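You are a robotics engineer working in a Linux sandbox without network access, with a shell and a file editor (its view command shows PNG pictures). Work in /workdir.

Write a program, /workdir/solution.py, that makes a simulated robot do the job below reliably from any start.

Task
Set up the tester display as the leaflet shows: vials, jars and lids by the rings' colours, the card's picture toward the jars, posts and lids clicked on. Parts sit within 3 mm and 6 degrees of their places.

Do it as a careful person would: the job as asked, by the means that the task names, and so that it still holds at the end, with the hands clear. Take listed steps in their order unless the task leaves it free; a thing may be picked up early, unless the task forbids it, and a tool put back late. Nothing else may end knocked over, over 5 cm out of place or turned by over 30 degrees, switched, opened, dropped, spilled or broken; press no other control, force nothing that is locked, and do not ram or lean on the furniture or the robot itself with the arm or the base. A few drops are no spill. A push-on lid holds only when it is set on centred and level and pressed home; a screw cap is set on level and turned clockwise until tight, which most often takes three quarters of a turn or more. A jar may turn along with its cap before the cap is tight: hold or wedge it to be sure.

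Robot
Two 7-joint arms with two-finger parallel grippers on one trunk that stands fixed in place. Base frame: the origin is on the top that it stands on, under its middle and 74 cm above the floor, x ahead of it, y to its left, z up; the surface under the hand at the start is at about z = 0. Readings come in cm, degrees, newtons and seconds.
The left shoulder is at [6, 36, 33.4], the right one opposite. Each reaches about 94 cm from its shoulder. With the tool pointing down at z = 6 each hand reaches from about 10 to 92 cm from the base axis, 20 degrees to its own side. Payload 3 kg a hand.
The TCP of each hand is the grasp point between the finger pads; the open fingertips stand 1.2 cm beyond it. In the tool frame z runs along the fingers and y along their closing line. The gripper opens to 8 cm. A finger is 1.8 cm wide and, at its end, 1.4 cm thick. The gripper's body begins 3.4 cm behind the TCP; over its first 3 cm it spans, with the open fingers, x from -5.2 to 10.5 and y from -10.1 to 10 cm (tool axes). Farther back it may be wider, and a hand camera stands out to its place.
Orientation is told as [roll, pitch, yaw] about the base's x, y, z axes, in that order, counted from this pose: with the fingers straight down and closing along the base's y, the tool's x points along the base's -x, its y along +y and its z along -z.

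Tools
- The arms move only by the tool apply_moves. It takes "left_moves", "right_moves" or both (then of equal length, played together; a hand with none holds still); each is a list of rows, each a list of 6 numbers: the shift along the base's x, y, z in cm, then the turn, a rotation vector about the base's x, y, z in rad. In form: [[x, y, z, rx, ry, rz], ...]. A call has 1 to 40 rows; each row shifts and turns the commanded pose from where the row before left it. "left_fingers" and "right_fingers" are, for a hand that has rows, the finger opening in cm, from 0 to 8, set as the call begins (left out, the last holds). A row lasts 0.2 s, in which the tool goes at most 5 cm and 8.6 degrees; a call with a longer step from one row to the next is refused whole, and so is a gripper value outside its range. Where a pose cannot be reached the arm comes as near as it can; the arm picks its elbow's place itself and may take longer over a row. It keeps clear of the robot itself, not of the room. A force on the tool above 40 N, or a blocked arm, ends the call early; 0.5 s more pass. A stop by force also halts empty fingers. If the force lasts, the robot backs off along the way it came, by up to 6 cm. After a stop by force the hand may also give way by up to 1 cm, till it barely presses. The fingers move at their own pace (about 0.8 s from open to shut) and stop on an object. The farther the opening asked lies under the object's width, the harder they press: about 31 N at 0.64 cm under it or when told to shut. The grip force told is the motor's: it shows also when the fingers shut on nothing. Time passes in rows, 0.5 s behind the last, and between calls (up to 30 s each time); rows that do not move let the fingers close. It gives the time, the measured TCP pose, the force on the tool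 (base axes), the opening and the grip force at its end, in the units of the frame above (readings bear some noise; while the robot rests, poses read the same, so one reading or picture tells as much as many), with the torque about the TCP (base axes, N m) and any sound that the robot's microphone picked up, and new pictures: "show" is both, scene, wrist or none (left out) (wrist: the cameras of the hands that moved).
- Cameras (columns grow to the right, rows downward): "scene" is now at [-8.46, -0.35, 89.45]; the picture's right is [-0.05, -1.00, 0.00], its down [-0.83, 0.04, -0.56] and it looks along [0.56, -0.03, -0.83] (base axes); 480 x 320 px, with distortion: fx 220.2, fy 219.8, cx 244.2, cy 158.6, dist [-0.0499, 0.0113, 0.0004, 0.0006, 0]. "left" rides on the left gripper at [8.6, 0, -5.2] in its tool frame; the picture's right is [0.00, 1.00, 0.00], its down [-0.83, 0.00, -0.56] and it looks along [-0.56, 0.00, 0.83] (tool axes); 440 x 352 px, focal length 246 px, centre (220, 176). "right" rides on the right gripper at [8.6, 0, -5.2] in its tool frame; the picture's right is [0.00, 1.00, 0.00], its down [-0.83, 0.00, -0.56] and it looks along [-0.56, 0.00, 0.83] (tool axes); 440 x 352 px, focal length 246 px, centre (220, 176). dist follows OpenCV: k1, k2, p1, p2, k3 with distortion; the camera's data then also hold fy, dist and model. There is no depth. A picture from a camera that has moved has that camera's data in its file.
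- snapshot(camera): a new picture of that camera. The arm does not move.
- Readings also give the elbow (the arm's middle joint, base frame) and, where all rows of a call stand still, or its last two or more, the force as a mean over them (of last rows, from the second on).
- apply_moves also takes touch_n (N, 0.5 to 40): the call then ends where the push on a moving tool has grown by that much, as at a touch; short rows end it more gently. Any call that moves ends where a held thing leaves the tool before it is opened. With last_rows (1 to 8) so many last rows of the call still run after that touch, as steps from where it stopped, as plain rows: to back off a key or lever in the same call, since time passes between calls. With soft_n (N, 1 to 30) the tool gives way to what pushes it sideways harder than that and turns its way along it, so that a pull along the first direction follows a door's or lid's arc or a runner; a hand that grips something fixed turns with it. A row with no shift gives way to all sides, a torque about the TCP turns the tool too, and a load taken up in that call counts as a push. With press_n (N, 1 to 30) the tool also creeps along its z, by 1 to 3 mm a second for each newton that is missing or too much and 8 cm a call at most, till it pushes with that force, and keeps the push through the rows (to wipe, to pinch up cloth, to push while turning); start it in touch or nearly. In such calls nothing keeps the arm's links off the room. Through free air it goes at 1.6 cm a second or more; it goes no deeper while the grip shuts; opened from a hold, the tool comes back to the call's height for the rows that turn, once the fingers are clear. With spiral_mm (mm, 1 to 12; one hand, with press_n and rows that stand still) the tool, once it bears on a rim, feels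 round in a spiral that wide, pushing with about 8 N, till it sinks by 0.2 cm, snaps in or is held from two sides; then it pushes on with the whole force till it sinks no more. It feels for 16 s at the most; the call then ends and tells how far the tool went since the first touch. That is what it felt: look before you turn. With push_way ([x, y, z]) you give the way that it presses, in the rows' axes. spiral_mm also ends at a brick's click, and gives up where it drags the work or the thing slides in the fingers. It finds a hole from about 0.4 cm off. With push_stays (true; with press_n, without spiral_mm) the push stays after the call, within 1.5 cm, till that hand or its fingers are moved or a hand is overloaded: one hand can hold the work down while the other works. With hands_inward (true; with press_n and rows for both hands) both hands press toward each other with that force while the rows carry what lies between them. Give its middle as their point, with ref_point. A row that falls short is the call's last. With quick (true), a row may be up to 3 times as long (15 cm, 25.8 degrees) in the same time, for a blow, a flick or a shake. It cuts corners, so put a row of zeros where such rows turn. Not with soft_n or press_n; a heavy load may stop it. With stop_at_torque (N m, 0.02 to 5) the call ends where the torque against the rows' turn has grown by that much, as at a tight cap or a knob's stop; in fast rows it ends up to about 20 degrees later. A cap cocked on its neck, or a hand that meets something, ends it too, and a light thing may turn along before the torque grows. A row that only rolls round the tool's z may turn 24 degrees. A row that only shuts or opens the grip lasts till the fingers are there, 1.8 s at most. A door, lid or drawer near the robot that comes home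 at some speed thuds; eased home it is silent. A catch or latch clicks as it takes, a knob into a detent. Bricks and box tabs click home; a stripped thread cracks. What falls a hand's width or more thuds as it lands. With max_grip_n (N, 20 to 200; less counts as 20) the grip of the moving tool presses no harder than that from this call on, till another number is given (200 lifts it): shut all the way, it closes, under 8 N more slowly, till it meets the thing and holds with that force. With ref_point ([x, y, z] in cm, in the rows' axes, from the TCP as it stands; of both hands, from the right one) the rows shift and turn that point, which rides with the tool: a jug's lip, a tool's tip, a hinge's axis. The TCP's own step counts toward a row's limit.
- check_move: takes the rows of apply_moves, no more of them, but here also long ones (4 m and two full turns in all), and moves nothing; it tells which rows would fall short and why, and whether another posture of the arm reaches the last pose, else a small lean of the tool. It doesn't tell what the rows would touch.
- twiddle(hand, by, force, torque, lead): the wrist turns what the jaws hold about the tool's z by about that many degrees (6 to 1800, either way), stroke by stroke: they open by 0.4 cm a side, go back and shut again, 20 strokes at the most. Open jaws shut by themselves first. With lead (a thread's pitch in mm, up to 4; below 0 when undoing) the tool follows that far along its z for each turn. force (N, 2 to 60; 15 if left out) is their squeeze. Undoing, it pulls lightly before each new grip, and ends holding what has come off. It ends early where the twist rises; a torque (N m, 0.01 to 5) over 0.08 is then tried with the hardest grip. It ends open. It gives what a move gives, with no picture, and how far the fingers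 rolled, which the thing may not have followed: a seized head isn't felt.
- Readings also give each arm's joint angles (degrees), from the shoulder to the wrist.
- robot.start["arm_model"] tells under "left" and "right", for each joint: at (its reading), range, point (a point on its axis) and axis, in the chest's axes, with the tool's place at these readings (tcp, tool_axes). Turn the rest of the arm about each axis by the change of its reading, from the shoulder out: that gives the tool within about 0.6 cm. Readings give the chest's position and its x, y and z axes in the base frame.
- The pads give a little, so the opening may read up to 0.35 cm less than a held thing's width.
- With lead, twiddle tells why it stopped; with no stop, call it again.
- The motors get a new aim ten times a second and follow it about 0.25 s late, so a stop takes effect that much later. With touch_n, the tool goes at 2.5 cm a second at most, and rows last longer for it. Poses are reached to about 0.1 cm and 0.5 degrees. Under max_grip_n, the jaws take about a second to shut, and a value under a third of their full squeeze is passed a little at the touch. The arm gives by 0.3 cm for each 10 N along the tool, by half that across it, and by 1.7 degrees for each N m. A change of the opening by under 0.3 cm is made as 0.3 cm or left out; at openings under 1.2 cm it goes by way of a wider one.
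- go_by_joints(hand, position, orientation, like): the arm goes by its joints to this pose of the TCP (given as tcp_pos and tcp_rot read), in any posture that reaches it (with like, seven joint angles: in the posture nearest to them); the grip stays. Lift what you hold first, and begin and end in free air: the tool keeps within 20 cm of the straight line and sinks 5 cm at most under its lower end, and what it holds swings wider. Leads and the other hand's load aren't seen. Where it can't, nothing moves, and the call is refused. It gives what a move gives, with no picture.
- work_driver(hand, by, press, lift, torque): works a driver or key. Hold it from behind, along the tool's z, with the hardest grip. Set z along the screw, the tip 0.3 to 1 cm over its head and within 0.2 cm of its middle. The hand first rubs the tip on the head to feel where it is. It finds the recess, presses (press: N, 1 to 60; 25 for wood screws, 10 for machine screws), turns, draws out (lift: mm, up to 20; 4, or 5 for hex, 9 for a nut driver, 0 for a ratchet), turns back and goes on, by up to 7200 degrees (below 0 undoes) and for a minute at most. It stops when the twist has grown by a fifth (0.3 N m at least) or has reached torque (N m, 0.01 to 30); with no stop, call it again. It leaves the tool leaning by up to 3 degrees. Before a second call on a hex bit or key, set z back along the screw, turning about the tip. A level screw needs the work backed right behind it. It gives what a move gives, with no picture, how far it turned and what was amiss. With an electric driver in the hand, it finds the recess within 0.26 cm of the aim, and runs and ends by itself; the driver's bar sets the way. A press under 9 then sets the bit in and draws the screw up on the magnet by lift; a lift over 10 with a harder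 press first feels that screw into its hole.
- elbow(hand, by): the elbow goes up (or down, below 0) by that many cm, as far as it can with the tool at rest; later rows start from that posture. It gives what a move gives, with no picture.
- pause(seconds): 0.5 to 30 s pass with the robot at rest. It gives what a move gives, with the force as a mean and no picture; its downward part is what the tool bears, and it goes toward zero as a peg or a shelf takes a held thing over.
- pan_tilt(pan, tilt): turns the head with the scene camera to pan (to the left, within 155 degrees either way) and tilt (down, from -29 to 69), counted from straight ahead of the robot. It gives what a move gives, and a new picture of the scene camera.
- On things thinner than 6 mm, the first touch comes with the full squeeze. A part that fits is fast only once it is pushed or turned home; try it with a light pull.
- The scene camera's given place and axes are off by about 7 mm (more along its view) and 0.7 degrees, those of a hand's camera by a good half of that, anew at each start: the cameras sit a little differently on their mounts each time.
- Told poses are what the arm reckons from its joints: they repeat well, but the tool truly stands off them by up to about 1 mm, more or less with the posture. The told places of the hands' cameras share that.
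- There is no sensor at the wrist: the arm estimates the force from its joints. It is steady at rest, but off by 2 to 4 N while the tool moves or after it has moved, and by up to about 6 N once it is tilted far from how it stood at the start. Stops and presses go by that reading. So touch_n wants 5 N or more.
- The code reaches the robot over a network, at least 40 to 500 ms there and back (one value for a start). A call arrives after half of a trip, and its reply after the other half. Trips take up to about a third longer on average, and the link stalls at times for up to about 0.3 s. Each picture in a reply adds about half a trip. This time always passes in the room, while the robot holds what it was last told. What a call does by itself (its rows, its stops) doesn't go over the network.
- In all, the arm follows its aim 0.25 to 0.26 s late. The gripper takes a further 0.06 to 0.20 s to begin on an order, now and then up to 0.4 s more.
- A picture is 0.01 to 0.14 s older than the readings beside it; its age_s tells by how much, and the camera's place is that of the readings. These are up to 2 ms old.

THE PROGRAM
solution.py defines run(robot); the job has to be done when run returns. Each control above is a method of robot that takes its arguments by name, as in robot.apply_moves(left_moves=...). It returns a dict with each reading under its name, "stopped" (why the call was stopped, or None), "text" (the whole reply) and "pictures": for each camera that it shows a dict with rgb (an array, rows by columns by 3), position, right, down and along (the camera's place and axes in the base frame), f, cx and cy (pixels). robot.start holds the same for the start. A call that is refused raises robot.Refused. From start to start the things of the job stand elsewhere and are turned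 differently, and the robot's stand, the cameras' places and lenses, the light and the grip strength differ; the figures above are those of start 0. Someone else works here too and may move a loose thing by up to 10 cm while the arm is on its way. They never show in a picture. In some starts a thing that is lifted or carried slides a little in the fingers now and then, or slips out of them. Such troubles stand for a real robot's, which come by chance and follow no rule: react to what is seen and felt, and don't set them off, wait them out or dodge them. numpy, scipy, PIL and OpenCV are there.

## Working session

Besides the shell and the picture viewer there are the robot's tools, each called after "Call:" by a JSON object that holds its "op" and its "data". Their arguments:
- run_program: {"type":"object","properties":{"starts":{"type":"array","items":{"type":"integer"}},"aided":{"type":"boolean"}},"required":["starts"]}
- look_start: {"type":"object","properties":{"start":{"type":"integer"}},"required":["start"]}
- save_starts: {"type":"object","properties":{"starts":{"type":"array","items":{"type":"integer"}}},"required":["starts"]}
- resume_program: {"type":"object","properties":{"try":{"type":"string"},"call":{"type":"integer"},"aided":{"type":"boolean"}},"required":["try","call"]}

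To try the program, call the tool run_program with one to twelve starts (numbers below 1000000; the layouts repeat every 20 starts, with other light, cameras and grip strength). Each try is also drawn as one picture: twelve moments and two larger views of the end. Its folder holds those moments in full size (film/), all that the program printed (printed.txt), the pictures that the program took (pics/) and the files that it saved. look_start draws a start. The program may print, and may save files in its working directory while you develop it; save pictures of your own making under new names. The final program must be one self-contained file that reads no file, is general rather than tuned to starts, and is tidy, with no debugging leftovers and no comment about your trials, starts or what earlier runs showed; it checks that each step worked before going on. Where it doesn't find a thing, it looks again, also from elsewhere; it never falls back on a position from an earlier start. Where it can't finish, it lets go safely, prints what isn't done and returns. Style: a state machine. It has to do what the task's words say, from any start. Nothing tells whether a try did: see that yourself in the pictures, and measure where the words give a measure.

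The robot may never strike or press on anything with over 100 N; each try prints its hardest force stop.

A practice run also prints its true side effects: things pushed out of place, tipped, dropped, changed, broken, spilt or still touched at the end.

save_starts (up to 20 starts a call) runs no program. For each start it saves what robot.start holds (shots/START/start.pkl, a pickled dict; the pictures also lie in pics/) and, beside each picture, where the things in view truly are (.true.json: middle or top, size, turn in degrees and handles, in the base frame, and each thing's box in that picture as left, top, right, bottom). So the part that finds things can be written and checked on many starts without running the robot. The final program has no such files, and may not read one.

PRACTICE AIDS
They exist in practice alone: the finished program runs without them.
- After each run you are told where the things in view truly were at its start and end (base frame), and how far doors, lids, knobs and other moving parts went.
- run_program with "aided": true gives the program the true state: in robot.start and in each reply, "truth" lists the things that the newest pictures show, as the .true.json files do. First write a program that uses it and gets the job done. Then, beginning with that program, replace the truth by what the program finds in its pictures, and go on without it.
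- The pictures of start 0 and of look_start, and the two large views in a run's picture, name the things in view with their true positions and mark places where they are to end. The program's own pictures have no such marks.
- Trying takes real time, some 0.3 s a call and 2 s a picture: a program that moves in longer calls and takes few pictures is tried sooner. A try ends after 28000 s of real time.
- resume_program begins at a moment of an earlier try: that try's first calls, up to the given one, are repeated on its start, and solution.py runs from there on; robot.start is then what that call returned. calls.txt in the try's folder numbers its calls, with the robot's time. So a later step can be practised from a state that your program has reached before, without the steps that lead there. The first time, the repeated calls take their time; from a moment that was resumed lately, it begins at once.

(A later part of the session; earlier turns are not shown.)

Call:
{"op": "run_program", "data": {"starts": [124,125,126,127,128,129,130,131,132,133,134,135], "aided": false}}

```text
start 124: the program ran to its end; ended at 972 s after 457 calls; force stops 0; side effects: none; picture: runs/054_start124/film.png
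truly, at the start (base frame, cm): display plinth middle [54.3, -6.2, 1.3], turned 170.0 degrees; display riser middle [48.9, -32.9, 2.6], turned -99.0 degrees; header card middle [35.8, -38.0, 4.8], turned 92.0 degrees; pink serum vial middle [67.3, -27.6, 3.2], turned 4.0 degrees; pink cream jar middle [67.6, 11.1, 1.6], turned -6.0 degrees; teal serum vial middle [54.3, -48.0, 3.8], turned 68.0 degrees; teal cream jar middle [64.5, 21.8, 1.9], turned -22.0 degrees; orange serum vial middle [58.3, -28.5, 3.8], turned -167.0 degrees; orange cream jar middle [52.0, 15.5, 2.2], turned 90.0 degrees; purple serum vial middle [66.5, -43.5, 1.1], turned -90.0 degrees; purple cream jar middle [52.0, 22.7, 2.2], turned 90.0 degrees; card post middle [41.0, 30.5, 4.6], turned 90.0 degrees; card post middle [52.0, 30.5, 4.6], turned 90.0 degrees; pink jar lid middle [38.0, 22.7, 1.3], turned 90.0 degrees; teal jar lid middle [38.8, 14.6, 1.3], turned 178.0 degrees; orange jar lid middle [45.0, 22.7, 1.3], turned 90.0 degrees
truly, at the end (base frame, cm): display plinth middle [54.3, -6.2, 1.3], turned 170.0 degrees; display riser middle [54.2, -7.6, 3.4], turned -10.0 degrees; header card middle [53.1, -13.2, 11.8], turned 170.0 degrees; pink serum vial middle [62.8, -9.1, 7.4], turned 36.0 degrees; pink cream jar middle [63.8, -2.4, 3.0], turned 4.0 degrees; teal serum vial middle [57.1, -8.1, 7.4], turned 113.0 degrees; teal cream jar middle [58.1, -1.4, 3.0], turned 38.0 degrees; orange serum vial middle [51.3, -7.0, 7.4], turned 148.0 degrees; orange cream jar middle [52.4, -0.3, 3.0], turned 82.0 degrees; purple serum vial middle [45.6, -6.1, 7.4], turned -79.0 degrees; purple cream jar middle [46.7, 0.7, 3.0], turned 63.0 degrees; card post middle [46.2, -12.0, 5.4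], turned 170.0 degrees; card post middle [60.0, -14.4, 5.4], turned 170.0 degrees; pink jar lid middle [63.8, -2.4, 4.5], turned 61.0 degrees; teal jar lid middle [58.1, -1.4, 4.5], turned -167.0 degrees; orange jar lid middle [52.4, -0.3, 4.5], turned 89.0 degrees
post: set
post: set
riser: set
card: set
purple vial: set
pink vial: set
orange vial: set
teal vial: set
purple jar: set
orange jar: set
pink jar: set
teal jar: set
purple lid: set
teal lid: set
orange lid: set
pink lid: set
The display is set up.

start 125: the program ran to its end; ended at 899 s after 522 calls; force stops 0; side effects: none; picture: runs/054_start125/film.png
truly, at the start (base frame, cm): display plinth middle [49.4, 10.5, 1.3], turned 176.0 degrees; display riser middle [65.4, -15.6, 2.4], turned -100.0 degrees; header card middle [36.2, -22.5, 4.8], turned 90.0 degrees; pink serum vial middle [53.6, -21.1, 3.8], turned 64.0 degrees; pink cream jar middle [67.1, 35.5, 1.6], turned 4.0 degrees; teal serum vial middle [52.7, -30.4, 3.8], turned 130.0 degrees; teal cream jar middle [60.8, 38.6, 2.2], turned 43.0 degrees; orange serum vial middle [54.1, -14.2, 3.8], turned 113.0 degrees; orange cream jar middle [52.0, 30.5, 2.2], turned 90.0 degrees; purple serum vial middle [58.0, -25.3, 3.8], turned 90.0 degrees; purple cream jar middle [52.0, 37.7, 2.2], turned 90.0 degrees; card post middle [41.0, 45.5, 4.6], turned 90.0 degrees; card post middle [52.0, 45.5, 4.6], turned 90.0 degrees; pink jar lid middle [38.0, 37.7, 1.3], turned 90.0 degrees; teal jar lid middle [38.0, 30.5, 1.3], turned 90.0 degrees; orange jar lid middle [45.0, 37.7, 1.3], turned 90.0 degrees
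truly, at the end (base frame, cm): display plinth middle [49.4, 10.5, 1.3], turned 176.0 degrees; display riser middle [49.3, 9.1, 3.4], turned 176.0 degrees; header card middle [48.9, 3.4, 11.8], turned 176.0 degrees; pink serum vial middle [58.0, 8.6, 7.4], turned 78.0 degrees; pink cream jar middle [58.6, 15.3, 3.0], turned -10.0 degrees; teal serum vial middle [52.2, 9.0, 7.4], turned 115.0 degrees; teal cream jar middle [52.7, 15.7, 3.0], turned 13.0 degrees; orange serum vial middle [46.4, 9.4, 7.4], turned 128.0 degrees; orange cream jar middle [46.9, 16.1, 3.0], turned 60.0 degrees; purple serum vial middle [40.6, 9.8, 7.4], turned 105.0 degrees; purple cream jar middle [41.2, 16.6, 3.0], turned 59.0 degrees; card post middle [41.9, 3.9, 5.4], turned 176.0 degrees; card post middle [55.9, 2.9, 5.4], turned 176.0 degrees; pink jar lid middle [58.6, 15.3, 4.5], turned 90.0 degrees; teal jar lid middle [52.7, 15.7, 4.5], turned 91.0 degrees; orange jar lid middle [46.9, 16.1, 4.5], turned 120.0 degrees
post: set
post: set
riser: set
card: set
orange vial: set
pink vial: set
purple vial: set
teal vial: set
orange jar: set
teal jar: set
pink jar: set
purple jar: set
orange lid: set
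purple lid: set
approach (pink lid): it is not where it was
pink lid: set
teal lid: set
The display is set up.

start 126: the program ran to its end; ended at 825 s after 443 calls; force stops 0; side effects: none; picture: runs/054_start126/film.png
truly, at the start (base frame, cm): display plinth middle [55.5, 8.9, 1.3], turned 166.0 degrees; display riser middle [46.5, -22.5, 2.6], turned 90.0 degrees; header card middle [36.2, -22.5, 4.8], turned 90.0 degrees; pink serum vial middle [54.1, -20.8, 3.8], turned -143.0 degrees; pink cream jar middle [58.8, 30.9, 2.2], turned -173.0 degrees; teal serum vial middle [62.1, -27.1, 3.8], turned 103.0 degrees; teal cream jar middle [68.4, 35.4, 1.6], turned 37.0 degrees; orange serum vial middle [54.4, -12.6, 3.8], turned -8.0 degrees; orange cream jar middle [52.8, 31.2, 2.2], turned 93.0 degrees; purple serum vial middle [58.0, -25.3, 3.8], turned 90.0 degrees; purple cream jar middle [52.4, 38.3, 2.2], turned 93.0 degrees; card post middle [41.0, 45.5, 4.6], turned 93.0 degrees; card post middle [52.0, 46.1, 4.6], turned 93.0 degrees; pink jar lid middle [38.4, 37.6, 1.3], turned 93.0 degrees; teal jar lid middle [38.8, 30.4, 1.3], turned 93.0 degrees; orange jar lid middle [45.4, 38.0, 1.3], turned 93.0 degrees
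truly, at the end (base frame, cm): display plinth middle [55.5, 8.9, 1.3], turned 166.0 degrees; display riser middle [55.1, 7.6, 3.4], turned -14.0 degrees; header card middle [53.7, 2.1, 11.8], turned 166.0 degrees; pink serum vial middle [63.5, 5.5, 7.4], turned -143.0 degrees; pink cream jar middle [65.2, 12.1, 3.0], turned -175.0 degrees; teal serum vial middle [57.9, 7.0, 7.4], turned 148.0 degrees; teal cream jar middle [59.7, 13.5, 3.0], turned 34.0 degrees; orange serum vial middle [52.3, 8.4, 7.4], turned 21.0 degrees; orange cream jar middle [54.1, 14.9, 3.0], turned 93.0 degrees; purple serum vial middle [46.7, 9.8, 7.4], turned 90.0 degrees; purple cream jar middle [48.4, 16.4, 3.0], turned 74.0 degrees; card post middle [47.0, 3.8, 5.4], turned 166.0 degrees; card post middle [60.5, 0.3, 5.4], turned 166.0 degrees; pink jar lid middle [65.2, 12.1, 4.5], turned 123.0 degrees; teal jar lid middle [59.7, 13.5, 4.5], turned 123.0 degrees; orange jar lid middle [54.1, 14.9, 4.5], turned 108.0 degrees
post: set
post: set
riser: set
card: set
orange vial: set
pink vial: set
purple vial: set
teal vial: set
purple jar: set
teal jar: set
orange jar: set
pink jar: set
orange lid: set
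purple lid: set
pink lid: set
teal lid: set
The display is set up.

start 127: the program ran to its end; ended at 864 s after 444 calls; force stops 0; side effects: none; picture: runs/054_start127/film.png
truly, at the start (base frame, cm): display plinth middle [52.7, 0.0, 1.3], turned -167.0 degrees; display riser middle [42.6, -34.5, 2.6], turned -84.0 degrees; header card middle [36.2, -32.5, 4.8], turned 90.0 degrees; pink serum vial middle [53.8, -28.5, 3.8], turned 37.0 degrees; pink cream jar middle [68.5, 16.5, 1.6], turned 53.0 degrees; teal serum vial middle [67.5, -35.6, 3.2], turned 11.0 degrees; teal cream jar middle [59.0, 27.7, 2.2], turned 90.0 degrees; orange serum vial middle [58.5, -26.4, 3.8], turned -74.0 degrees; orange cream jar middle [52.0, 20.5, 2.2], turned 90.0 degrees; purple serum vial middle [54.5, -34.7, 3.8], turned -103.0 degrees; purple cream jar middle [50.0, 28.2, 2.2], turned 39.0 degrees; card post middle [41.0, 35.5, 4.6], turned 90.0 degrees; card post middle [52.0, 35.5, 4.6], turned 90.0 degrees; pink jar lid middle [38.0, 27.7, 1.3], turned 90.0 degrees; teal jar lid middle [38.0, 20.5, 1.3], turned 90.0 degrees; orange jar lid middle [43.7, 27.8, 1.3], turned -13.0 degrees
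truly, at the end (base frame, cm): display plinth middle [52.7, 0.0, 1.3], turned -167.0 degrees; display riser middle [53.1, -1.3, 3.4], turned 13.0 degrees; header card middle [54.4, -6.9, 11.8], turned -166.0 degrees; pink serum vial middle [61.5, 0.7, 7.4], turned -23.0 degrees; pink cream jar middle [60.0, 7.4, 3.0], turned 38.0 degrees; teal serum vial middle [55.9, -0.6, 7.4], turned 24.0 degrees; teal cream jar middle [54.2, 6.1, 3.0], turned 60.0 degrees; orange serum vial middle [50.3, -1.9, 7.4], turned -89.0 degrees; orange cream jar middle [48.6, 4.7, 3.0], turned 74.0 degrees; purple serum vial middle [44.6, -3.3, 7.4], turned -72.0 degrees; purple cream jar middle [43.0, 3.3, 3.0], turned -18.0 degrees; card post middle [47.6, -8.5, 5.4], turned 13.0 degrees; card post middle [61.2, -5.3, 5.4], turned -166.0 degrees; pink jar lid middle [60.0, 7.4, 4.5], turned 60.0 degrees; teal jar lid middle [54.2, 6.1, 4.5], turned -150.0 degrees; orange jar lid middle [48.6, 4.7, 4.5], turned 77.0 degrees
post: set
post: set
riser: set
card: set
purple vial: set
pink vial: set
orange vial: set
teal vial: set
orange jar: set
pink jar: set
purple jar: set
teal jar: set
purple lid: set
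pink lid: set
orange lid: set
teal lid: set
The display is set up.

start 128: the program ran to its end; ended at 967 s after 475 calls; force stops 0; side effects: none; picture: runs/054_start128/film.png
truly, at the start (base frame, cm): display plinth middle [45.0, -1.8, 1.3], turned 88.0 degrees; display riser middle [43.5, -27.1, 2.6], turned 76.0 degrees; header card middle [36.2, -32.5, 4.8], turned 90.0 degrees; pink serum vial middle [66.8, -30.1, 1.1], turned -88.0 degrees; pink cream jar middle [59.9, 21.3, 2.2], turned -148.0 degrees; teal serum vial middle [58.0, -44.5, 3.8], turned 60.0 degrees; teal cream jar middle [61.1, 28.3, 2.2], turned 89.0 degrees; orange serum vial middle [66.8, -24.9, 3.2], turned -35.0 degrees; orange cream jar middle [51.4, 19.8, 2.2], turned 90.0 degrees; purple serum vial middle [66.9, -35.0, 3.2], turned 129.0 degrees; purple cream jar middle [55.6, 27.0, 2.2], turned 90.0 degrees; card post middle [40.4, 34.8, 4.6], turned 90.0 degrees; card post middle [51.4, 34.8, 4.6], turned 90.0 degrees; pink jar lid middle [38.6, 25.1, 1.3], turned -159.0 degrees; teal jar lid middle [37.9, 18.3, 1.3], turned -116.0 degrees; orange jar lid middle [44.4, 27.0, 1.3], turned 90.0 degrees
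truly, at the end (base frame, cm): display plinth middle [44.9, -1.6, 1.3], turned 88.0 degrees; display riser middle [43.5, -1.6, 3.4], turned -93.0 degrees; header card middle [37.8, -1.4, 11.8], turned 88.0 degrees; pink serum vial middle [43.1, -10.3, 7.4], turned 104.0 degrees; pink cream jar middle [50.0, -10.5, 3.0], turned -177.0 degrees; teal serum vial middle [43.5, -4.5, 7.4], turned 104.0 degrees; teal cream jar middle [50.2, -4.7, 3.0], turned 59.0 degrees; orange serum vial middle [43.7, 1.3, 7.4], turned -6.0 degrees; orange cream jar middle [50.5, 1.0, 3.0], turned 74.0 degrees; purple serum vial middle [44.0, 7.1, 7.4], turned 173.0 degrees; purple cream jar middle [50.7, 6.8, 3.0], turned 89.0 degrees; card post middle [37.5, -8.3, 5.4], turned 88.0 degrees; card post middle [38.1, 5.6, 5.4], turned 87.0 degrees; pink jar lid middle [50.0, -10.5, 4.5], turned 172.0 degrees; teal jar lid middle [50.2, -4.7, 4.5], turned -145.0 degrees; orange jar lid middle [50.5, 1.0, 4.5], turned 75.0 degrees
post: set
post: set
riser: set
card: set
pink vial: set
purple vial: set
orange vial: set
teal vial: set
purple jar: set
orange jar: set
pink jar: set
teal jar: set
purple lid: set
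pink lid: set
orange lid: set
teal lid: set
The display is set up.

start 129: the program ran to its end; ended at 909 s after 461 calls; force stops 0; side effects: none; picture: runs/054_start129/film.png
truly, at the start (base frame, cm): display plinth middle [51.3, 8.3, 1.3], turned 87.0 degrees; display riser middle [44.5, -22.5, 2.6], turned -71.0 degrees; header card middle [36.2, -22.5, 4.8], turned 90.0 degrees; pink serum vial middle [57.0, -19.3, 3.8], turned -134.0 degrees; pink cream jar middle [64.1, 26.1, 1.9], turned -37.0 degrees; teal serum vial middle [59.1, -39.0, 1.1], turned 3.0 degrees; teal cream jar middle [59.0, 37.7, 2.2], turned 90.0 degrees; orange serum vial middle [61.8, -14.9, 3.8], turned -94.0 degrees; orange cream jar middle [53.1, 26.9, 2.2], turned 50.0 degrees; purple serum vial middle [65.5, -26.2, 3.2], turned 147.0 degrees; purple cream jar middle [52.0, 37.7, 2.2], turned 90.0 degrees; card post middle [41.0, 45.5, 4.6], turned 90.0 degrees; card post middle [52.0, 45.5, 4.6], turned 90.0 degrees; pink jar lid middle [38.0, 37.7, 1.3], turned 90.0 degrees; teal jar lid middle [38.0, 30.5, 1.3], turned 90.0 degrees; orange jar lid middle [45.1, 35.6, 1.3], turned -13.0 degrees
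truly, at the end (base frame, cm): display plinth middle [51.4, 8.4, 1.3], turned 87.0 degrees; display riser middle [50.0, 8.5, 3.4], turned -93.0 degrees; header card middle [44.3, 8.8, 11.8], turned 87.0 degrees; pink serum vial middle [49.6, -0.3, 7.4], turned -179.0 degrees; pink cream jar middle [56.4, -0.7, 3.0], turned -65.0 degrees; teal serum vial middle [49.9, 5.5, 7.4], turned -98.0 degrees; teal cream jar middle [56.6, 5.2, 3.0], turned 60.0 degrees; orange serum vial middle [50.2, 11.3, 7.4], turned -64.0 degrees; orange cream jar middle [57.0, 11.0, 3.0], turned 52.0 degrees; purple serum vial middle [50.5, 17.1, 7.4], turned -167.0 degrees; purple cream jar middle [57.3, 16.7, 3.0], turned 60.0 degrees; card post middle [44.6, 15.7, 5.4], turned 87.0 degrees; card post middle [43.9, 1.7, 5.4], turned 87.0 degrees; pink jar lid middle [56.4, -0.7, 4.5], turned 61.0 degrees; teal jar lid middle [56.6, 5.2, 4.5], turned 60.0 degrees; orange jar lid middle [57.0, 11.0, 4.5], turned -41.0 degrees
post: set
post: set
riser: set
card: set
teal vial: set
purple vial: set
pink vial: set
orange vial: set
purple jar: set
teal jar: set
orange jar: set
pink jar: set
orange lid: set
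purple lid: set
pink lid: set
teal lid: set
The display is set up.

start 130: the program ran to its end; ended at 898 s after 452 calls; force stops 0; side effects: none; picture: runs/054_start130/film.png
truly, at the start (base frame, cm): display plinth middle [56.3, -2.3, 1.3], turned -85.0 degrees; display riser middle [46.0, -31.7, 2.6], turned 88.0 degrees; header card middle [35.7, -31.5, 4.8], turned 88.0 degrees; pink serum vial middle [67.3, -27.6, 3.2], turned -117.0 degrees; pink cream jar middle [61.0, 18.0, 2.2], turned 57.0 degrees; teal serum vial middle [52.7, -38.1, 3.8], turned -3.0 degrees; teal cream jar middle [67.7, 22.7, 1.6], turned -143.0 degrees; orange serum vial middle [61.2, -24.3, 3.8], turned 119.0 degrees; orange cream jar middle [52.0, 20.5, 2.2], turned 90.0 degrees; purple serum vial middle [66.0, -36.7, 3.2], turned 115.0 degrees; purple cream jar middle [54.1, 26.6, 2.2], turned 178.0 degrees; card post middle [41.0, 35.5, 4.6], turned 90.0 degrees; card post middle [52.0, 35.5, 4.6], turned 90.0 degrees; pink jar lid middle [38.0, 27.7, 1.3], turned 90.0 degrees; teal jar lid middle [38.0, 20.5, 1.3], turned 90.0 degrees; orange jar lid middle [45.0, 27.7, 1.3], turned 90.0 degrees
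truly, at the end (base frame, cm): display plinth middle [56.3, -2.3, 1.3], turned -85.0 degrees; display riser middle [57.6, -2.2, 3.4], turned -85.0 degrees; header card middle [63.4, -1.5, 11.8], turned -85.0 degrees; pink serum vial middle [56.8, 6.5, 7.4], turned -118.0 degrees; pink cream jar middle [50.1, 5.8, 3.0], turned 132.0 degrees; teal serum vial middle [57.3, 0.7, 7.4], turned 27.0 degrees; teal cream jar middle [50.6, 0.0, 3.0], turned -158.0 degrees; orange serum vial middle [57.9, -5.1, 7.4], turned 135.0 degrees; orange cream jar middle [51.1, -5.7, 3.0], turned 40.0 degrees; purple serum vial middle [58.4, -10.8, 7.4], turned 146.0 degrees; purple cream jar middle [51.6, -11.4, 3.0], turned 149.0 degrees; card post middle [64.0, -8.6, 5.4], turned 95.0 degrees; card post middle [62.7, 5.3, 5.4], turned 95.0 degrees; pink jar lid middle [50.1, 5.8, 4.5], turned 75.0 degrees; teal jar lid middle [50.6, 0.0, 4.5], turned 75.0 degrees; orange jar lid middle [51.1, -5.7, 4.5], turned 45.0 degrees
post: set
post: set
riser: set
card: set
teal vial: set
orange vial: set
pink vial: set
purple vial: set
purple jar: set
approach (orange jar): it is not where it was
teal jar: set
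pink jar: set
orange jar: set
purple lid: set
teal lid: set
pink lid: set
orange lid: set
The display is set up.

start 131: the program ran to its end; ended at 798 s after 459 calls; force stops 0; side effects: none; picture: runs/054_start131/film.png
truly, at the start (base frame, cm): display plinth middle [52.1, -6.9, 1.3], turned 151.0 degrees; display riser middle [42.4, -34.0, 2.6], turned -85.0 degrees; header card middle [36.2, -37.5, 4.8], turned 90.0 degrees; pink serum vial middle [55.1, -33.4, 3.8], turned 84.0 degrees; pink cream jar middle [64.9, 20.2, 1.6], turned -37.0 degrees; teal serum vial middle [60.1, -49.4, 3.8], turned -54.0 degrees; teal cream jar middle [59.0, 22.7, 2.2], turned 90.0 degrees; orange serum vial middle [57.2, -27.2, 3.8], turned -109.0 degrees; orange cream jar middle [52.0, 15.5, 2.2], turned 90.0 degrees; purple serum vial middle [65.7, -38.5, 3.2], turned 116.0 degrees; purple cream jar middle [52.8, 24.5, 2.2], turned -142.0 degrees; card post middle [41.0, 30.5, 4.6], turned 90.0 degrees; card post middle [52.0, 30.5, 4.6], turned 90.0 degrees; pink jar lid middle [38.0, 22.7, 1.3], turned 90.0 degrees; teal jar lid middle [38.0, 15.5, 1.3], turned 90.0 degrees; orange jar lid middle [45.0, 22.7, 1.3], turned 90.0 degrees
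truly, at the end (base frame, cm): display plinth middle [51.8, -7.2, 1.3], turned 149.0 degrees; display riser middle [51.1, -8.4, 3.4], turned -31.0 degrees; header card middle [48.2, -13.3, 11.8], turned 149.0 degrees; pink serum vial middle [58.4, -12.9, 7.4], turned 144.0 degrees; pink cream jar middle [62.0, -7.1, 3.0], turned -85.0 degrees; teal serum vial middle [53.5, -9.9, 7.4], turned 7.0 degrees; teal cream jar middle [57.1, -4.1, 3.0], turned 59.0 degrees; orange serum vial middle [48.6, -6.8, 7.4], turned -4.0 degrees; orange cream jar middle [52.1, -1.0, 3.0], turned 90.0 degrees; purple serum vial middle [43.7, -3.8, 7.4], turned 161.0 degrees; purple cream jar middle [47.1, 1.9, 3.0], turned -170.0 degrees; card post middle [54.1, -16.9, 5.4], turned 149.0 degrees; card post middle [42.1, -9.7, 5.4], turned -31.0 degrees; pink jar lid middle [62.0, -7.1, 4.5], turned 74.0 degrees; teal jar lid middle [57.1, -4.1, 4.5], turned 150.0 degrees; orange jar lid middle [52.1, -1.0, 4.5], turned 75.0 degrees
post: set
post: set
riser: set
card: set
pink vial: set
purple vial: set
orange vial: set
teal vial: set
orange jar: set
purple jar: set
pink jar: set
teal jar: set
purple lid: set
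orange lid: set
teal lid: set
pink lid: set
The display is set up.

start 132: the program ran to its end; ended at 920 s after 485 calls; force stops 0; side effects: none; picture: runs/054_start132/film.png
truly, at the start (base frame, cm): display plinth middle [51.7, -0.9, 1.3], turned 151.0 degrees; display riser middle [48.2, -32.4, 2.6], turned -107.0 degrees; header card middle [35.8, -33.1, 4.8], turned 90.0 degrees; pink serum vial middle [65.9, -26.5, 3.2], turned 172.0 degrees; pink cream jar middle [61.3, 18.3, 2.2], turned -124.0 degrees; teal serum vial middle [60.5, -38.7, 3.8], turned 93.0 degrees; teal cream jar middle [59.0, 27.7, 2.2], turned 90.0 degrees; orange serum vial middle [57.5, -24.5, 3.8], turned 90.0 degrees; orange cream jar middle [50.6, 17.0, 2.2], turned -1.0 degrees; purple serum vial middle [62.4, -33.6, 3.8], turned -101.0 degrees; purple cream jar middle [52.0, 27.7, 2.2], turned 90.0 degrees; card post middle [41.0, 35.5, 4.6], turned 90.0 degrees; card post middle [52.0, 35.5, 4.6], turned 90.0 degrees; pink jar lid middle [38.0, 27.7, 1.3], turned 90.0 degrees; teal jar lid middle [37.4, 19.5, 1.3], turned 63.0 degrees; orange jar lid middle [45.0, 27.7, 1.3], turned 90.0 degrees
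truly, at the end (base frame, cm): display plinth middle [51.5, -0.9, 1.3], turned 151.0 degrees; display riser middle [50.8, -2.1, 3.4], turned -29.0 degrees; header card middle [48.1, -7.1, 11.8], turned 151.0 degrees; pink serum vial middle [58.4, -6.3, 7.4], turned -170.0 degrees; pink cream jar middle [61.7, -0.4, 3.0], turned -134.0 degrees; teal serum vial middle [53.3, -3.5, 7.4], turned 140.0 degrees; teal cream jar middle [56.7, 2.4, 3.0], turned 60.0 degrees; orange serum vial middle [48.3, -0.6, 7.4], turned 74.0 degrees; orange cream jar middle [51.8, 5.2, 3.0], turned 14.0 degrees; purple serum vial middle [43.3, 2.2, 7.4], turned -57.0 degrees; purple cream jar middle [46.7, 8.1, 3.0], turned 45.0 degrees; card post middle [54.1, -10.6, 5.4], turned 151.0 degrees; card post middle [41.9, -3.7, 5.4], turned -29.0 degrees; pink jar lid middle [61.7, -0.4, 4.5], turned 166.0 degrees; teal jar lid middle [56.7, 2.4, 4.5], turned 47.0 degrees; orange jar lid middle [51.8, 5.2, 4.5], turned 120.0 degrees
post: set
post: set
riser: set
card: set
pink vial: set
orange vial: set
purple vial: set
teal vial: set
pink jar: set
purple jar: set
teal jar: set
orange jar: set
purple lid: set
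orange lid: set
approach (pink lid): it is not where it was
pink lid: set
teal lid: set
The display is set up.

start 133: the program ran to its end; ended at 933 s after 462 calls; force stops 0; side effects: none; picture: runs/054_start133/film.png
truly, at the start (base frame, cm): display plinth middle [57.3, 1.4, 1.3], turned 11.0 degrees; display riser middle [47.5, -28.0, 2.6], turned 108.0 degrees; header card middle [36.2, -32.5, 4.8], turned 90.0 degrees; pink serum vial middle [67.9, -29.2, 3.2], turned 75.0 degrees; pink cream jar middle [59.0, 20.5, 2.2], turned 90.0 degrees; teal serum vial middle [56.2, -48.5, 1.1], turned 2.0 degrees; teal cream jar middle [66.8, 16.7, 1.6], turned 86.0 degrees; orange serum vial middle [56.0, -22.1, 3.8], turned -75.0 degrees; orange cream jar middle [52.0, 20.5, 2.2], turned 90.0 degrees; purple serum vial middle [61.2, -35.8, 3.8], turned 7.0 degrees; purple cream jar middle [52.0, 27.7, 2.2], turned 90.0 degrees; card post middle [41.0, 35.5, 4.6], turned 90.0 degrees; card post middle [52.0, 35.5, 4.6], turned 90.0 degrees; pink jar lid middle [38.0, 27.7, 1.3], turned 90.0 degrees; teal jar lid middle [38.0, 20.5, 1.3], turned 90.0 degrees; orange jar lid middle [45.0, 27.7, 1.3], turned 90.0 degrees
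truly, at the end (base frame, cm): display plinth middle [57.2, 1.4, 1.3], turned 11.0 degrees; display riser middle [57.0, 2.7, 3.4], turned 11.0 degrees; header card middle [55.9, 8.3, 11.8], turned 11.0 degrees; pink serum vial middle [48.5, 1.0, 7.4], turned 105.0 degrees; pink cream jar middle [49.8, -5.7, 3.0], turned -15.0 degrees; teal serum vial middle [54.2, 2.2, 7.4], turned 118.0 degrees; teal cream jar middle [55.5, -4.5, 3.0], turned -40.0 degrees; orange serum vial middle [59.8, 3.2, 7.4], turned -60.0 degrees; orange cream jar middle [61.1, -3.4, 3.0], turned 74.0 degrees; purple serum vial middle [65.5, 4.4, 7.4], turned 37.0 degrees; purple cream jar middle [66.8, -2.2, 3.0], turned 60.0 degrees; card post middle [49.0, 7.0, 5.4], turned 11.0 degrees; card post middle [62.7, 9.8, 5.4], turned 11.0 degrees; pink jar lid middle [49.8, -5.7, 4.5], turned 75.0 degrees; teal jar lid middle [55.5, -4.5, 4.5], turned 62.0 degrees; orange jar lid middle [61.1, -3.4, 4.5], turned 60.0 degrees
post: set
post: set
riser: set
card: set
teal vial: set
purple vial: set
pink vial: set
orange vial: set
purple jar: set
orange jar: set
pink jar: set
teal jar: set
purple lid: set
teal lid: set
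pink lid: set
orange lid: set
The display is set up.

start 134: the program ran to its end; ended at 956 s after 472 calls; force stops 0; side effects: none; picture: runs/054_start134/film.png
truly, at the start (base frame, cm): display plinth middle [52.1, -2.0, 1.3], turned 82.0 degrees; display riser middle [46.3, -31.9, 2.6], turned 90.0 degrees; header card middle [36.0, -32.0, 4.8], turned 90.0 degrees; pink serum vial middle [56.6, -30.1, 3.8], turned 68.0 degrees; pink cream jar middle [67.9, 20.2, 1.6], turned 155.0 degrees; teal serum vial middle [40.5, -38.1, 3.8], turned -48.0 degrees; teal cream jar middle [67.3, 28.1, 1.6], turned -132.0 degrees; orange serum vial middle [57.7, -23.4, 3.8], turned 90.0 degrees; orange cream jar middle [52.0, 20.5, 2.2], turned 90.0 degrees; purple serum vial middle [57.8, -34.6, 3.8], turned 90.0 degrees; purple cream jar middle [53.1, 27.3, 2.2], turned -28.0 degrees; card post middle [41.0, 35.5, 4.6], turned 90.0 degrees; card post middle [52.0, 35.5, 4.6], turned 90.0 degrees; pink jar lid middle [38.0, 27.7, 1.3], turned 90.0 degrees; teal jar lid middle [38.0, 20.5, 1.3], turned 90.0 degrees; orange jar lid middle [45.0, 27.7, 1.3], turned 90.0 degrees
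truly, at the end (base frame, cm): display plinth middle [51.8, -2.7, 1.3], turned 82.0 degrees; display riser middle [50.5, -2.5, 3.4], turned 82.0 degrees; header card middle [44.8, -1.6, 11.8], turned 82.0 degrees; pink serum vial middle [49.3, -11.2, 7.4], turned 98.0 degrees; pink cream jar middle [55.9, -12.0, 3.0], turned 125.0 degrees; teal serum vial middle [50.1, -5.4, 7.4], turned -46.0 degrees; teal cream jar middle [56.8, -6.3, 3.0], turned -161.0 degrees; orange serum vial middle [50.9, 0.4, 7.4], turned 118.0 degrees; orange cream jar middle [57.6, -0.6, 3.0], turned 75.0 degrees; purple serum vial middle [51.7, 6.0, 7.4], turned 135.0 degrees; purple cream jar middle [58.4, 5.2, 3.0], turned -61.0 degrees; card post middle [45.8, 5.3, 5.4], turned 82.0 degrees; card post middle [43.8, -8.6, 5.4], turned 81.0 degrees; pink jar lid middle [55.9, -12.0, 4.5], turned 45.0 degrees; teal jar lid middle [56.8, -6.3, 4.5], turned 102.0 degrees; orange jar lid middle [57.6, -0.6, 4.5], turned 75.0 degrees
post: set
post: set
riser: set
card: set
purple vial: set
pink vial: set
orange vial: set
teal vial: set
purple jar: set
orange jar: set
pink jar: set
teal jar: set
orange lid: set
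pink lid: set
teal lid: set
purple lid: set
card: set
The display is set up.

start 135: the program ran to its end; ended at 879 s after 464 calls; force stops 0; side effects: none; picture: runs/054_start135/film.png
truly, at the start (base frame, cm): display plinth middle [53.3, 8.8, 1.3], turned 157.0 degrees; display riser middle [65.4, -24.8, 2.4], turned 98.0 degrees; header card middle [36.8, -20.6, 4.8], turned 89.0 degrees; pink serum vial middle [58.6, -18.3, 3.8], turned 89.0 degrees; pink cream jar middle [67.8, 38.7, 1.6], turned 130.0 degrees; teal serum vial middle [55.4, -30.4, 3.8], turned 141.0 degrees; teal cream jar middle [59.0, 37.7, 2.2], turned 90.0 degrees; orange serum vial middle [58.8, -12.7, 3.8], turned 89.0 degrees; orange cream jar middle [56.3, 29.3, 2.2], turned -2.0 degrees; purple serum vial middle [58.5, -23.9, 3.8], turned 89.0 degrees; purple cream jar middle [52.0, 37.7, 2.2], turned 90.0 degrees; card post middle [41.0, 45.5, 4.6], turned 90.0 degrees; card post middle [52.0, 45.5, 4.6], turned 90.0 degrees; pink jar lid middle [38.0, 37.7, 1.3], turned 90.0 degrees; teal jar lid middle [38.0, 30.5, 1.3], turned 90.0 degrees; orange jar lid middle [45.0, 37.7, 1.3], turned 90.0 degrees
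truly, at the end (base frame, cm): display plinth middle [52.6, 8.7, 1.3], turned 157.0 degrees; display riser middle [52.1, 7.5, 3.4], turned -23.0 degrees; header card middle [50.0, 2.1, 11.8], turned 157.0 degrees; pink serum vial middle [60.2, 4.1, 7.4], turned 103.0 degrees; pink cream jar middle [62.7, 10.3, 3.0], turned 99.0 degrees; teal serum vial middle [54.8, 6.3, 7.4], turned -159.0 degrees; teal cream jar middle [57.3, 12.6, 3.0], turned 74.0 degrees; orange serum vial middle [49.5, 8.6, 7.4], turned 178.0 degrees; orange cream jar middle [52.0, 14.8, 3.0], turned -2.0 degrees; purple serum vial middle [44.2, 10.9, 7.4], turned 164.0 degrees; purple cream jar middle [46.8, 17.2, 3.0], turned 44.0 degrees; card post middle [43.4, 4.9, 5.4], turned 157.0 degrees; card post middle [56.3, -0.6, 5.4], turned -23.0 degrees; pink jar lid middle [62.7, 10.3, 4.5], turned 105.0 degrees; teal jar lid middle [57.3, 12.6, 4.5], turned 75.0 degrees; orange jar lid middle [52.0, 14.8, 4.5], turned 75.0 degrees
post: set
post: set
riser: set
card: set
pink vial: set
purple vial: set
orange vial: set
teal vial: set
orange jar: set
teal jar: set
purple jar: set
pink jar: set
purple lid: set
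orange lid: set
teal lid: set
pink lid: set
card: set
The display is set up.
```

```bash
cd /workdir && md5sum solution.py tmp/final_054.py && wc -l solution.py && ls runs | tail -15 && ls runs/054_start124 && cat tmp/chk049.py
```

```text
9800cca63cb7e99f0c9b44f499fa3d99  solution.py
9800cca63cb7e99f0c9b44f499fa3d99  tmp/final_054.py
2186 solution.py
051_start100
052_start100
053_start100
054_start124
054_start125
054_start126
054_start127
054_start128
054_start129
054_start130
054_start131
054_start132
054_start133
054_start134
054_start135
calls.txt
film
film.png
pics
printed.txt
solution.py
import numpy as np
# plinth(x,y,yaw), riser(x,y,yaw), card(x,y,yaw), posts, vials(p,t,o,pu), jars or lids(p,t,o,pu)
D={
112:((51.7,-.8,151),(51.1,-2.1,-29),(48.3,-7.1,151),[(42.2,-3.7),(54.4,-10.4)],[(58.8,-6.2),(53.7,-3.4),(48.6,-.6),(43.5,2.1)],[(61.9,-.2),(56.9,2.6),(51.9,5.3),(46.7,8.2)]),
113:((57.3,1.4,11),(57.1,2.7,11),(56.1,8.3,11),[(62.8,9.7),(49.1,7.0)],[(48.6,.9),(54.3,2.1),(59.9,3.2),(65.7,4.4)],[(50,-5.7),(55.6,-4.6),(61.3,-3.4),(66.9,-2.3)]),
114:((51.9,-1.9,83),(50.5,-1.7,83),(44.9,-1.1,83),[(45.7,5.9),(44,-8)],[(49.4,-10.3),(50.1,-4.5),(50.9,1.2),(51.7,6.9)],[(56.2,-11.2),(56.9,-5.5),(57.7,.2),(58.4,6)]),
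115:((53.3,8.6,158),(52.8,7.4,158),(50.7,2,158),[(44.1,4.7),(57.1,-.6)],[(60.9,4.1),(55.5,6.3),(50.1,8.5),(44.7,10.7)],[(63.4,10.4),(58.1,12.6),(52.7,14.8),(47.4,17)]),
116:((51.3,-2.7,171),(51.1,-4,171),(50.2,-9.7,171),[(57.1,-10.8),(43.3,-8.5)],[(59.7,-5.4),(54,-4.4),(48.3,-3.5),(42.5,-2.6)],[(60.8,1.3),(55.1,2.3),(49.4,3.3),(43.7,4.1)]),
117:((55.1,8.2,-8),(55.3,9.5,172),(56.1,15.2,-8),[(49.1,16.2),(63,14.2)],[(46.7,10.8),(52.5,9.9),(58.2,9.1),(63.9,8.2)],[(45.7,4),(51.4,3.2),(57.1,2.3),(62.9,1.6)]),
118:((46.3,5.4,-48),(47.4,6.3,132),(51.6,10.1,-48),[(56.3,5),(46.9,15.3)],[(41.5,12.7),(45.4,8.4),(49.3,4.1),(53.2,-.2)],[(36.4,8.2),(40.3,3.8),(44.2,-.5),(48.1,-4.7)]),
119:((52.9,-7,155),(52.4,-8.3,155),(50.2,-13.5,155),[(43.6,-10.6),(56.3,-16.4)],[(60.4,-11.9),(55,-9.5),(49.8,-7),(44.5,-4.6)],[(63,-5.7),(57.9,-3.3),(52.5,-.9),(47.3,1.5)]),
120:((55.2,-2.2,-70),(56.5,-1.7,110),(61.8,.2,-70),[(59.5,6.8),(64.2,-6.4)],[(53.4,6.5),(55.4,1),(57.5,-4.3),(59.5,-9.9)],[(47,4.1),(49,-1.3),(50.9,-6.7),(53,-12.2)]),
121:((53.6,-4.3,156.5),(53,-5.5,156),(50.8,-10.8,157),[(57.2,-13.6),(44.3,-8)],[(60.9,-8.9),(55.6,-6.6),(50.3,-4.2),(45.1,-1.9)],[(63.7,-2.7),(58.4,-.4),(53,2),(47.9,4.2)]),
122:((51.3,3.1,-107),(52.6,2.7,74),(58.1,1.1,-107),[(56.1,-5.6),(60.1,7.8)],[(55,11.1),(53.4,5.5),(51.8,0),(50.2,-5.7)],[(48.6,13),(46.9,7.5),(45.2,2),(43.6,-3.7)]),
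123:((54.1,-6.2,177),(54,-7.6,-3),(53.7,-13.3,177),[(46.7,-13),(60.7,-13.7)],[(62.8,-8),(57,-7.7),(51.1,-7.4),(45.4,-7.1)],[(63,-1.2),(57.3,-.9),(51.4,-.6),(45.6,-.3)])}
C=(-8.7,-2.9,2.9,8.7)
for s,(P,R,K,posts,V,J) in D.items():
    a=np.radians(P[2]); M=np.array([[np.cos(a),-np.sin(a)],[np.sin(a),np.cos(a)]]); loc=lambda p:M.T@(np.array(p[:2])-P[:2])
    e=lambda p,q:np.linalg.norm(loc(p)-q)
    print(s,'riser %.2f card %.2f (turn %.1f) posts %.2f vials %.2f jars %.2f'%(e(R,(0,1.4)),e(K,(0,7.1)),(K[2]-P[2]+180)%360-180,max(min(e(p,(x,7.1)) for x in(-7,7)) for p in posts),max(e(p,(x,1.4)) for p,x in zip(V,C)),max(e(p,(x,-5.5)) for p,x in zip(J,C))))
```

```bash
cd /workdir && for s in 124 125 126 127 128 129 130 131 132 133 134 135; do echo "== $s"; cat runs/054_start$s/printed.txt | tail -8; done; ls runs/054_start124/film; tail -3 runs/054_start124/calls.txt
```

```text
== 124
orange jar: set
pink jar: set
teal jar: set
purple lid: set
teal lid: set
orange lid: set
pink lid: set
The display is set up.
== 125
pink jar: set
purple jar: set
orange lid: set
purple lid: set
approach (pink lid): it is not where it was
pink lid: set
teal lid: set
The display is set up.
== 126
teal jar: set
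orange jar: set
pink jar: set
orange lid: set
purple lid: set
pink lid: set
teal lid: set
The display is set up.
== 127
pink jar: set
purple jar: set
teal jar: set
purple lid: set
pink lid: set
orange lid: set
teal lid: set
The display is set up.
== 128
orange jar: set
pink jar: set
teal jar: set
purple lid: set
pink lid: set
orange lid: set
teal lid: set
The display is set up.
== 129
teal jar: set
orange jar: set
pink jar: set
orange lid: set
purple lid: set
pink lid: set
teal lid: set
The display is set up.
== 130
teal jar: set
pink jar: set
orange jar: set
purple lid: set
teal lid: set
pink lid: set
orange lid: set
The display is set up.
== 131
purple jar: set
pink jar: set
teal jar: set
purple lid: set
orange lid: set
teal lid: set
pink lid: set
The display is set up.
== 132
teal jar: set
orange jar: set
purple lid: set
orange lid: set
approach (pink lid): it is not where it was
pink lid: set
teal lid: set
The display is set up.
== 133
orange jar: set
pink jar: set
teal jar: set
purple lid: set
teal lid: set
pink lid: set
orange lid: set
The display is set up.
== 134
pink jar: set
teal jar: set
orange lid: set
pink lid: set
teal lid: set
purple lid: set
card: set
The display is set up.
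== 135
purple jar: set
pink jar: set
purple lid: set
orange lid: set
teal lid: set
pink lid: set
card: set
The display is set up.
00_0s.png
01_35s.png
02_63s.png
03_116s.png
04_167s.png
05_235s.png
06_290s.png
07_413s.png
08_581s.png
09_767s.png
10_851s.png
11_972s.png
455 967.3 s snapshot
456 969.2 s apply_moves
457 972.2 s go_by_joints
```

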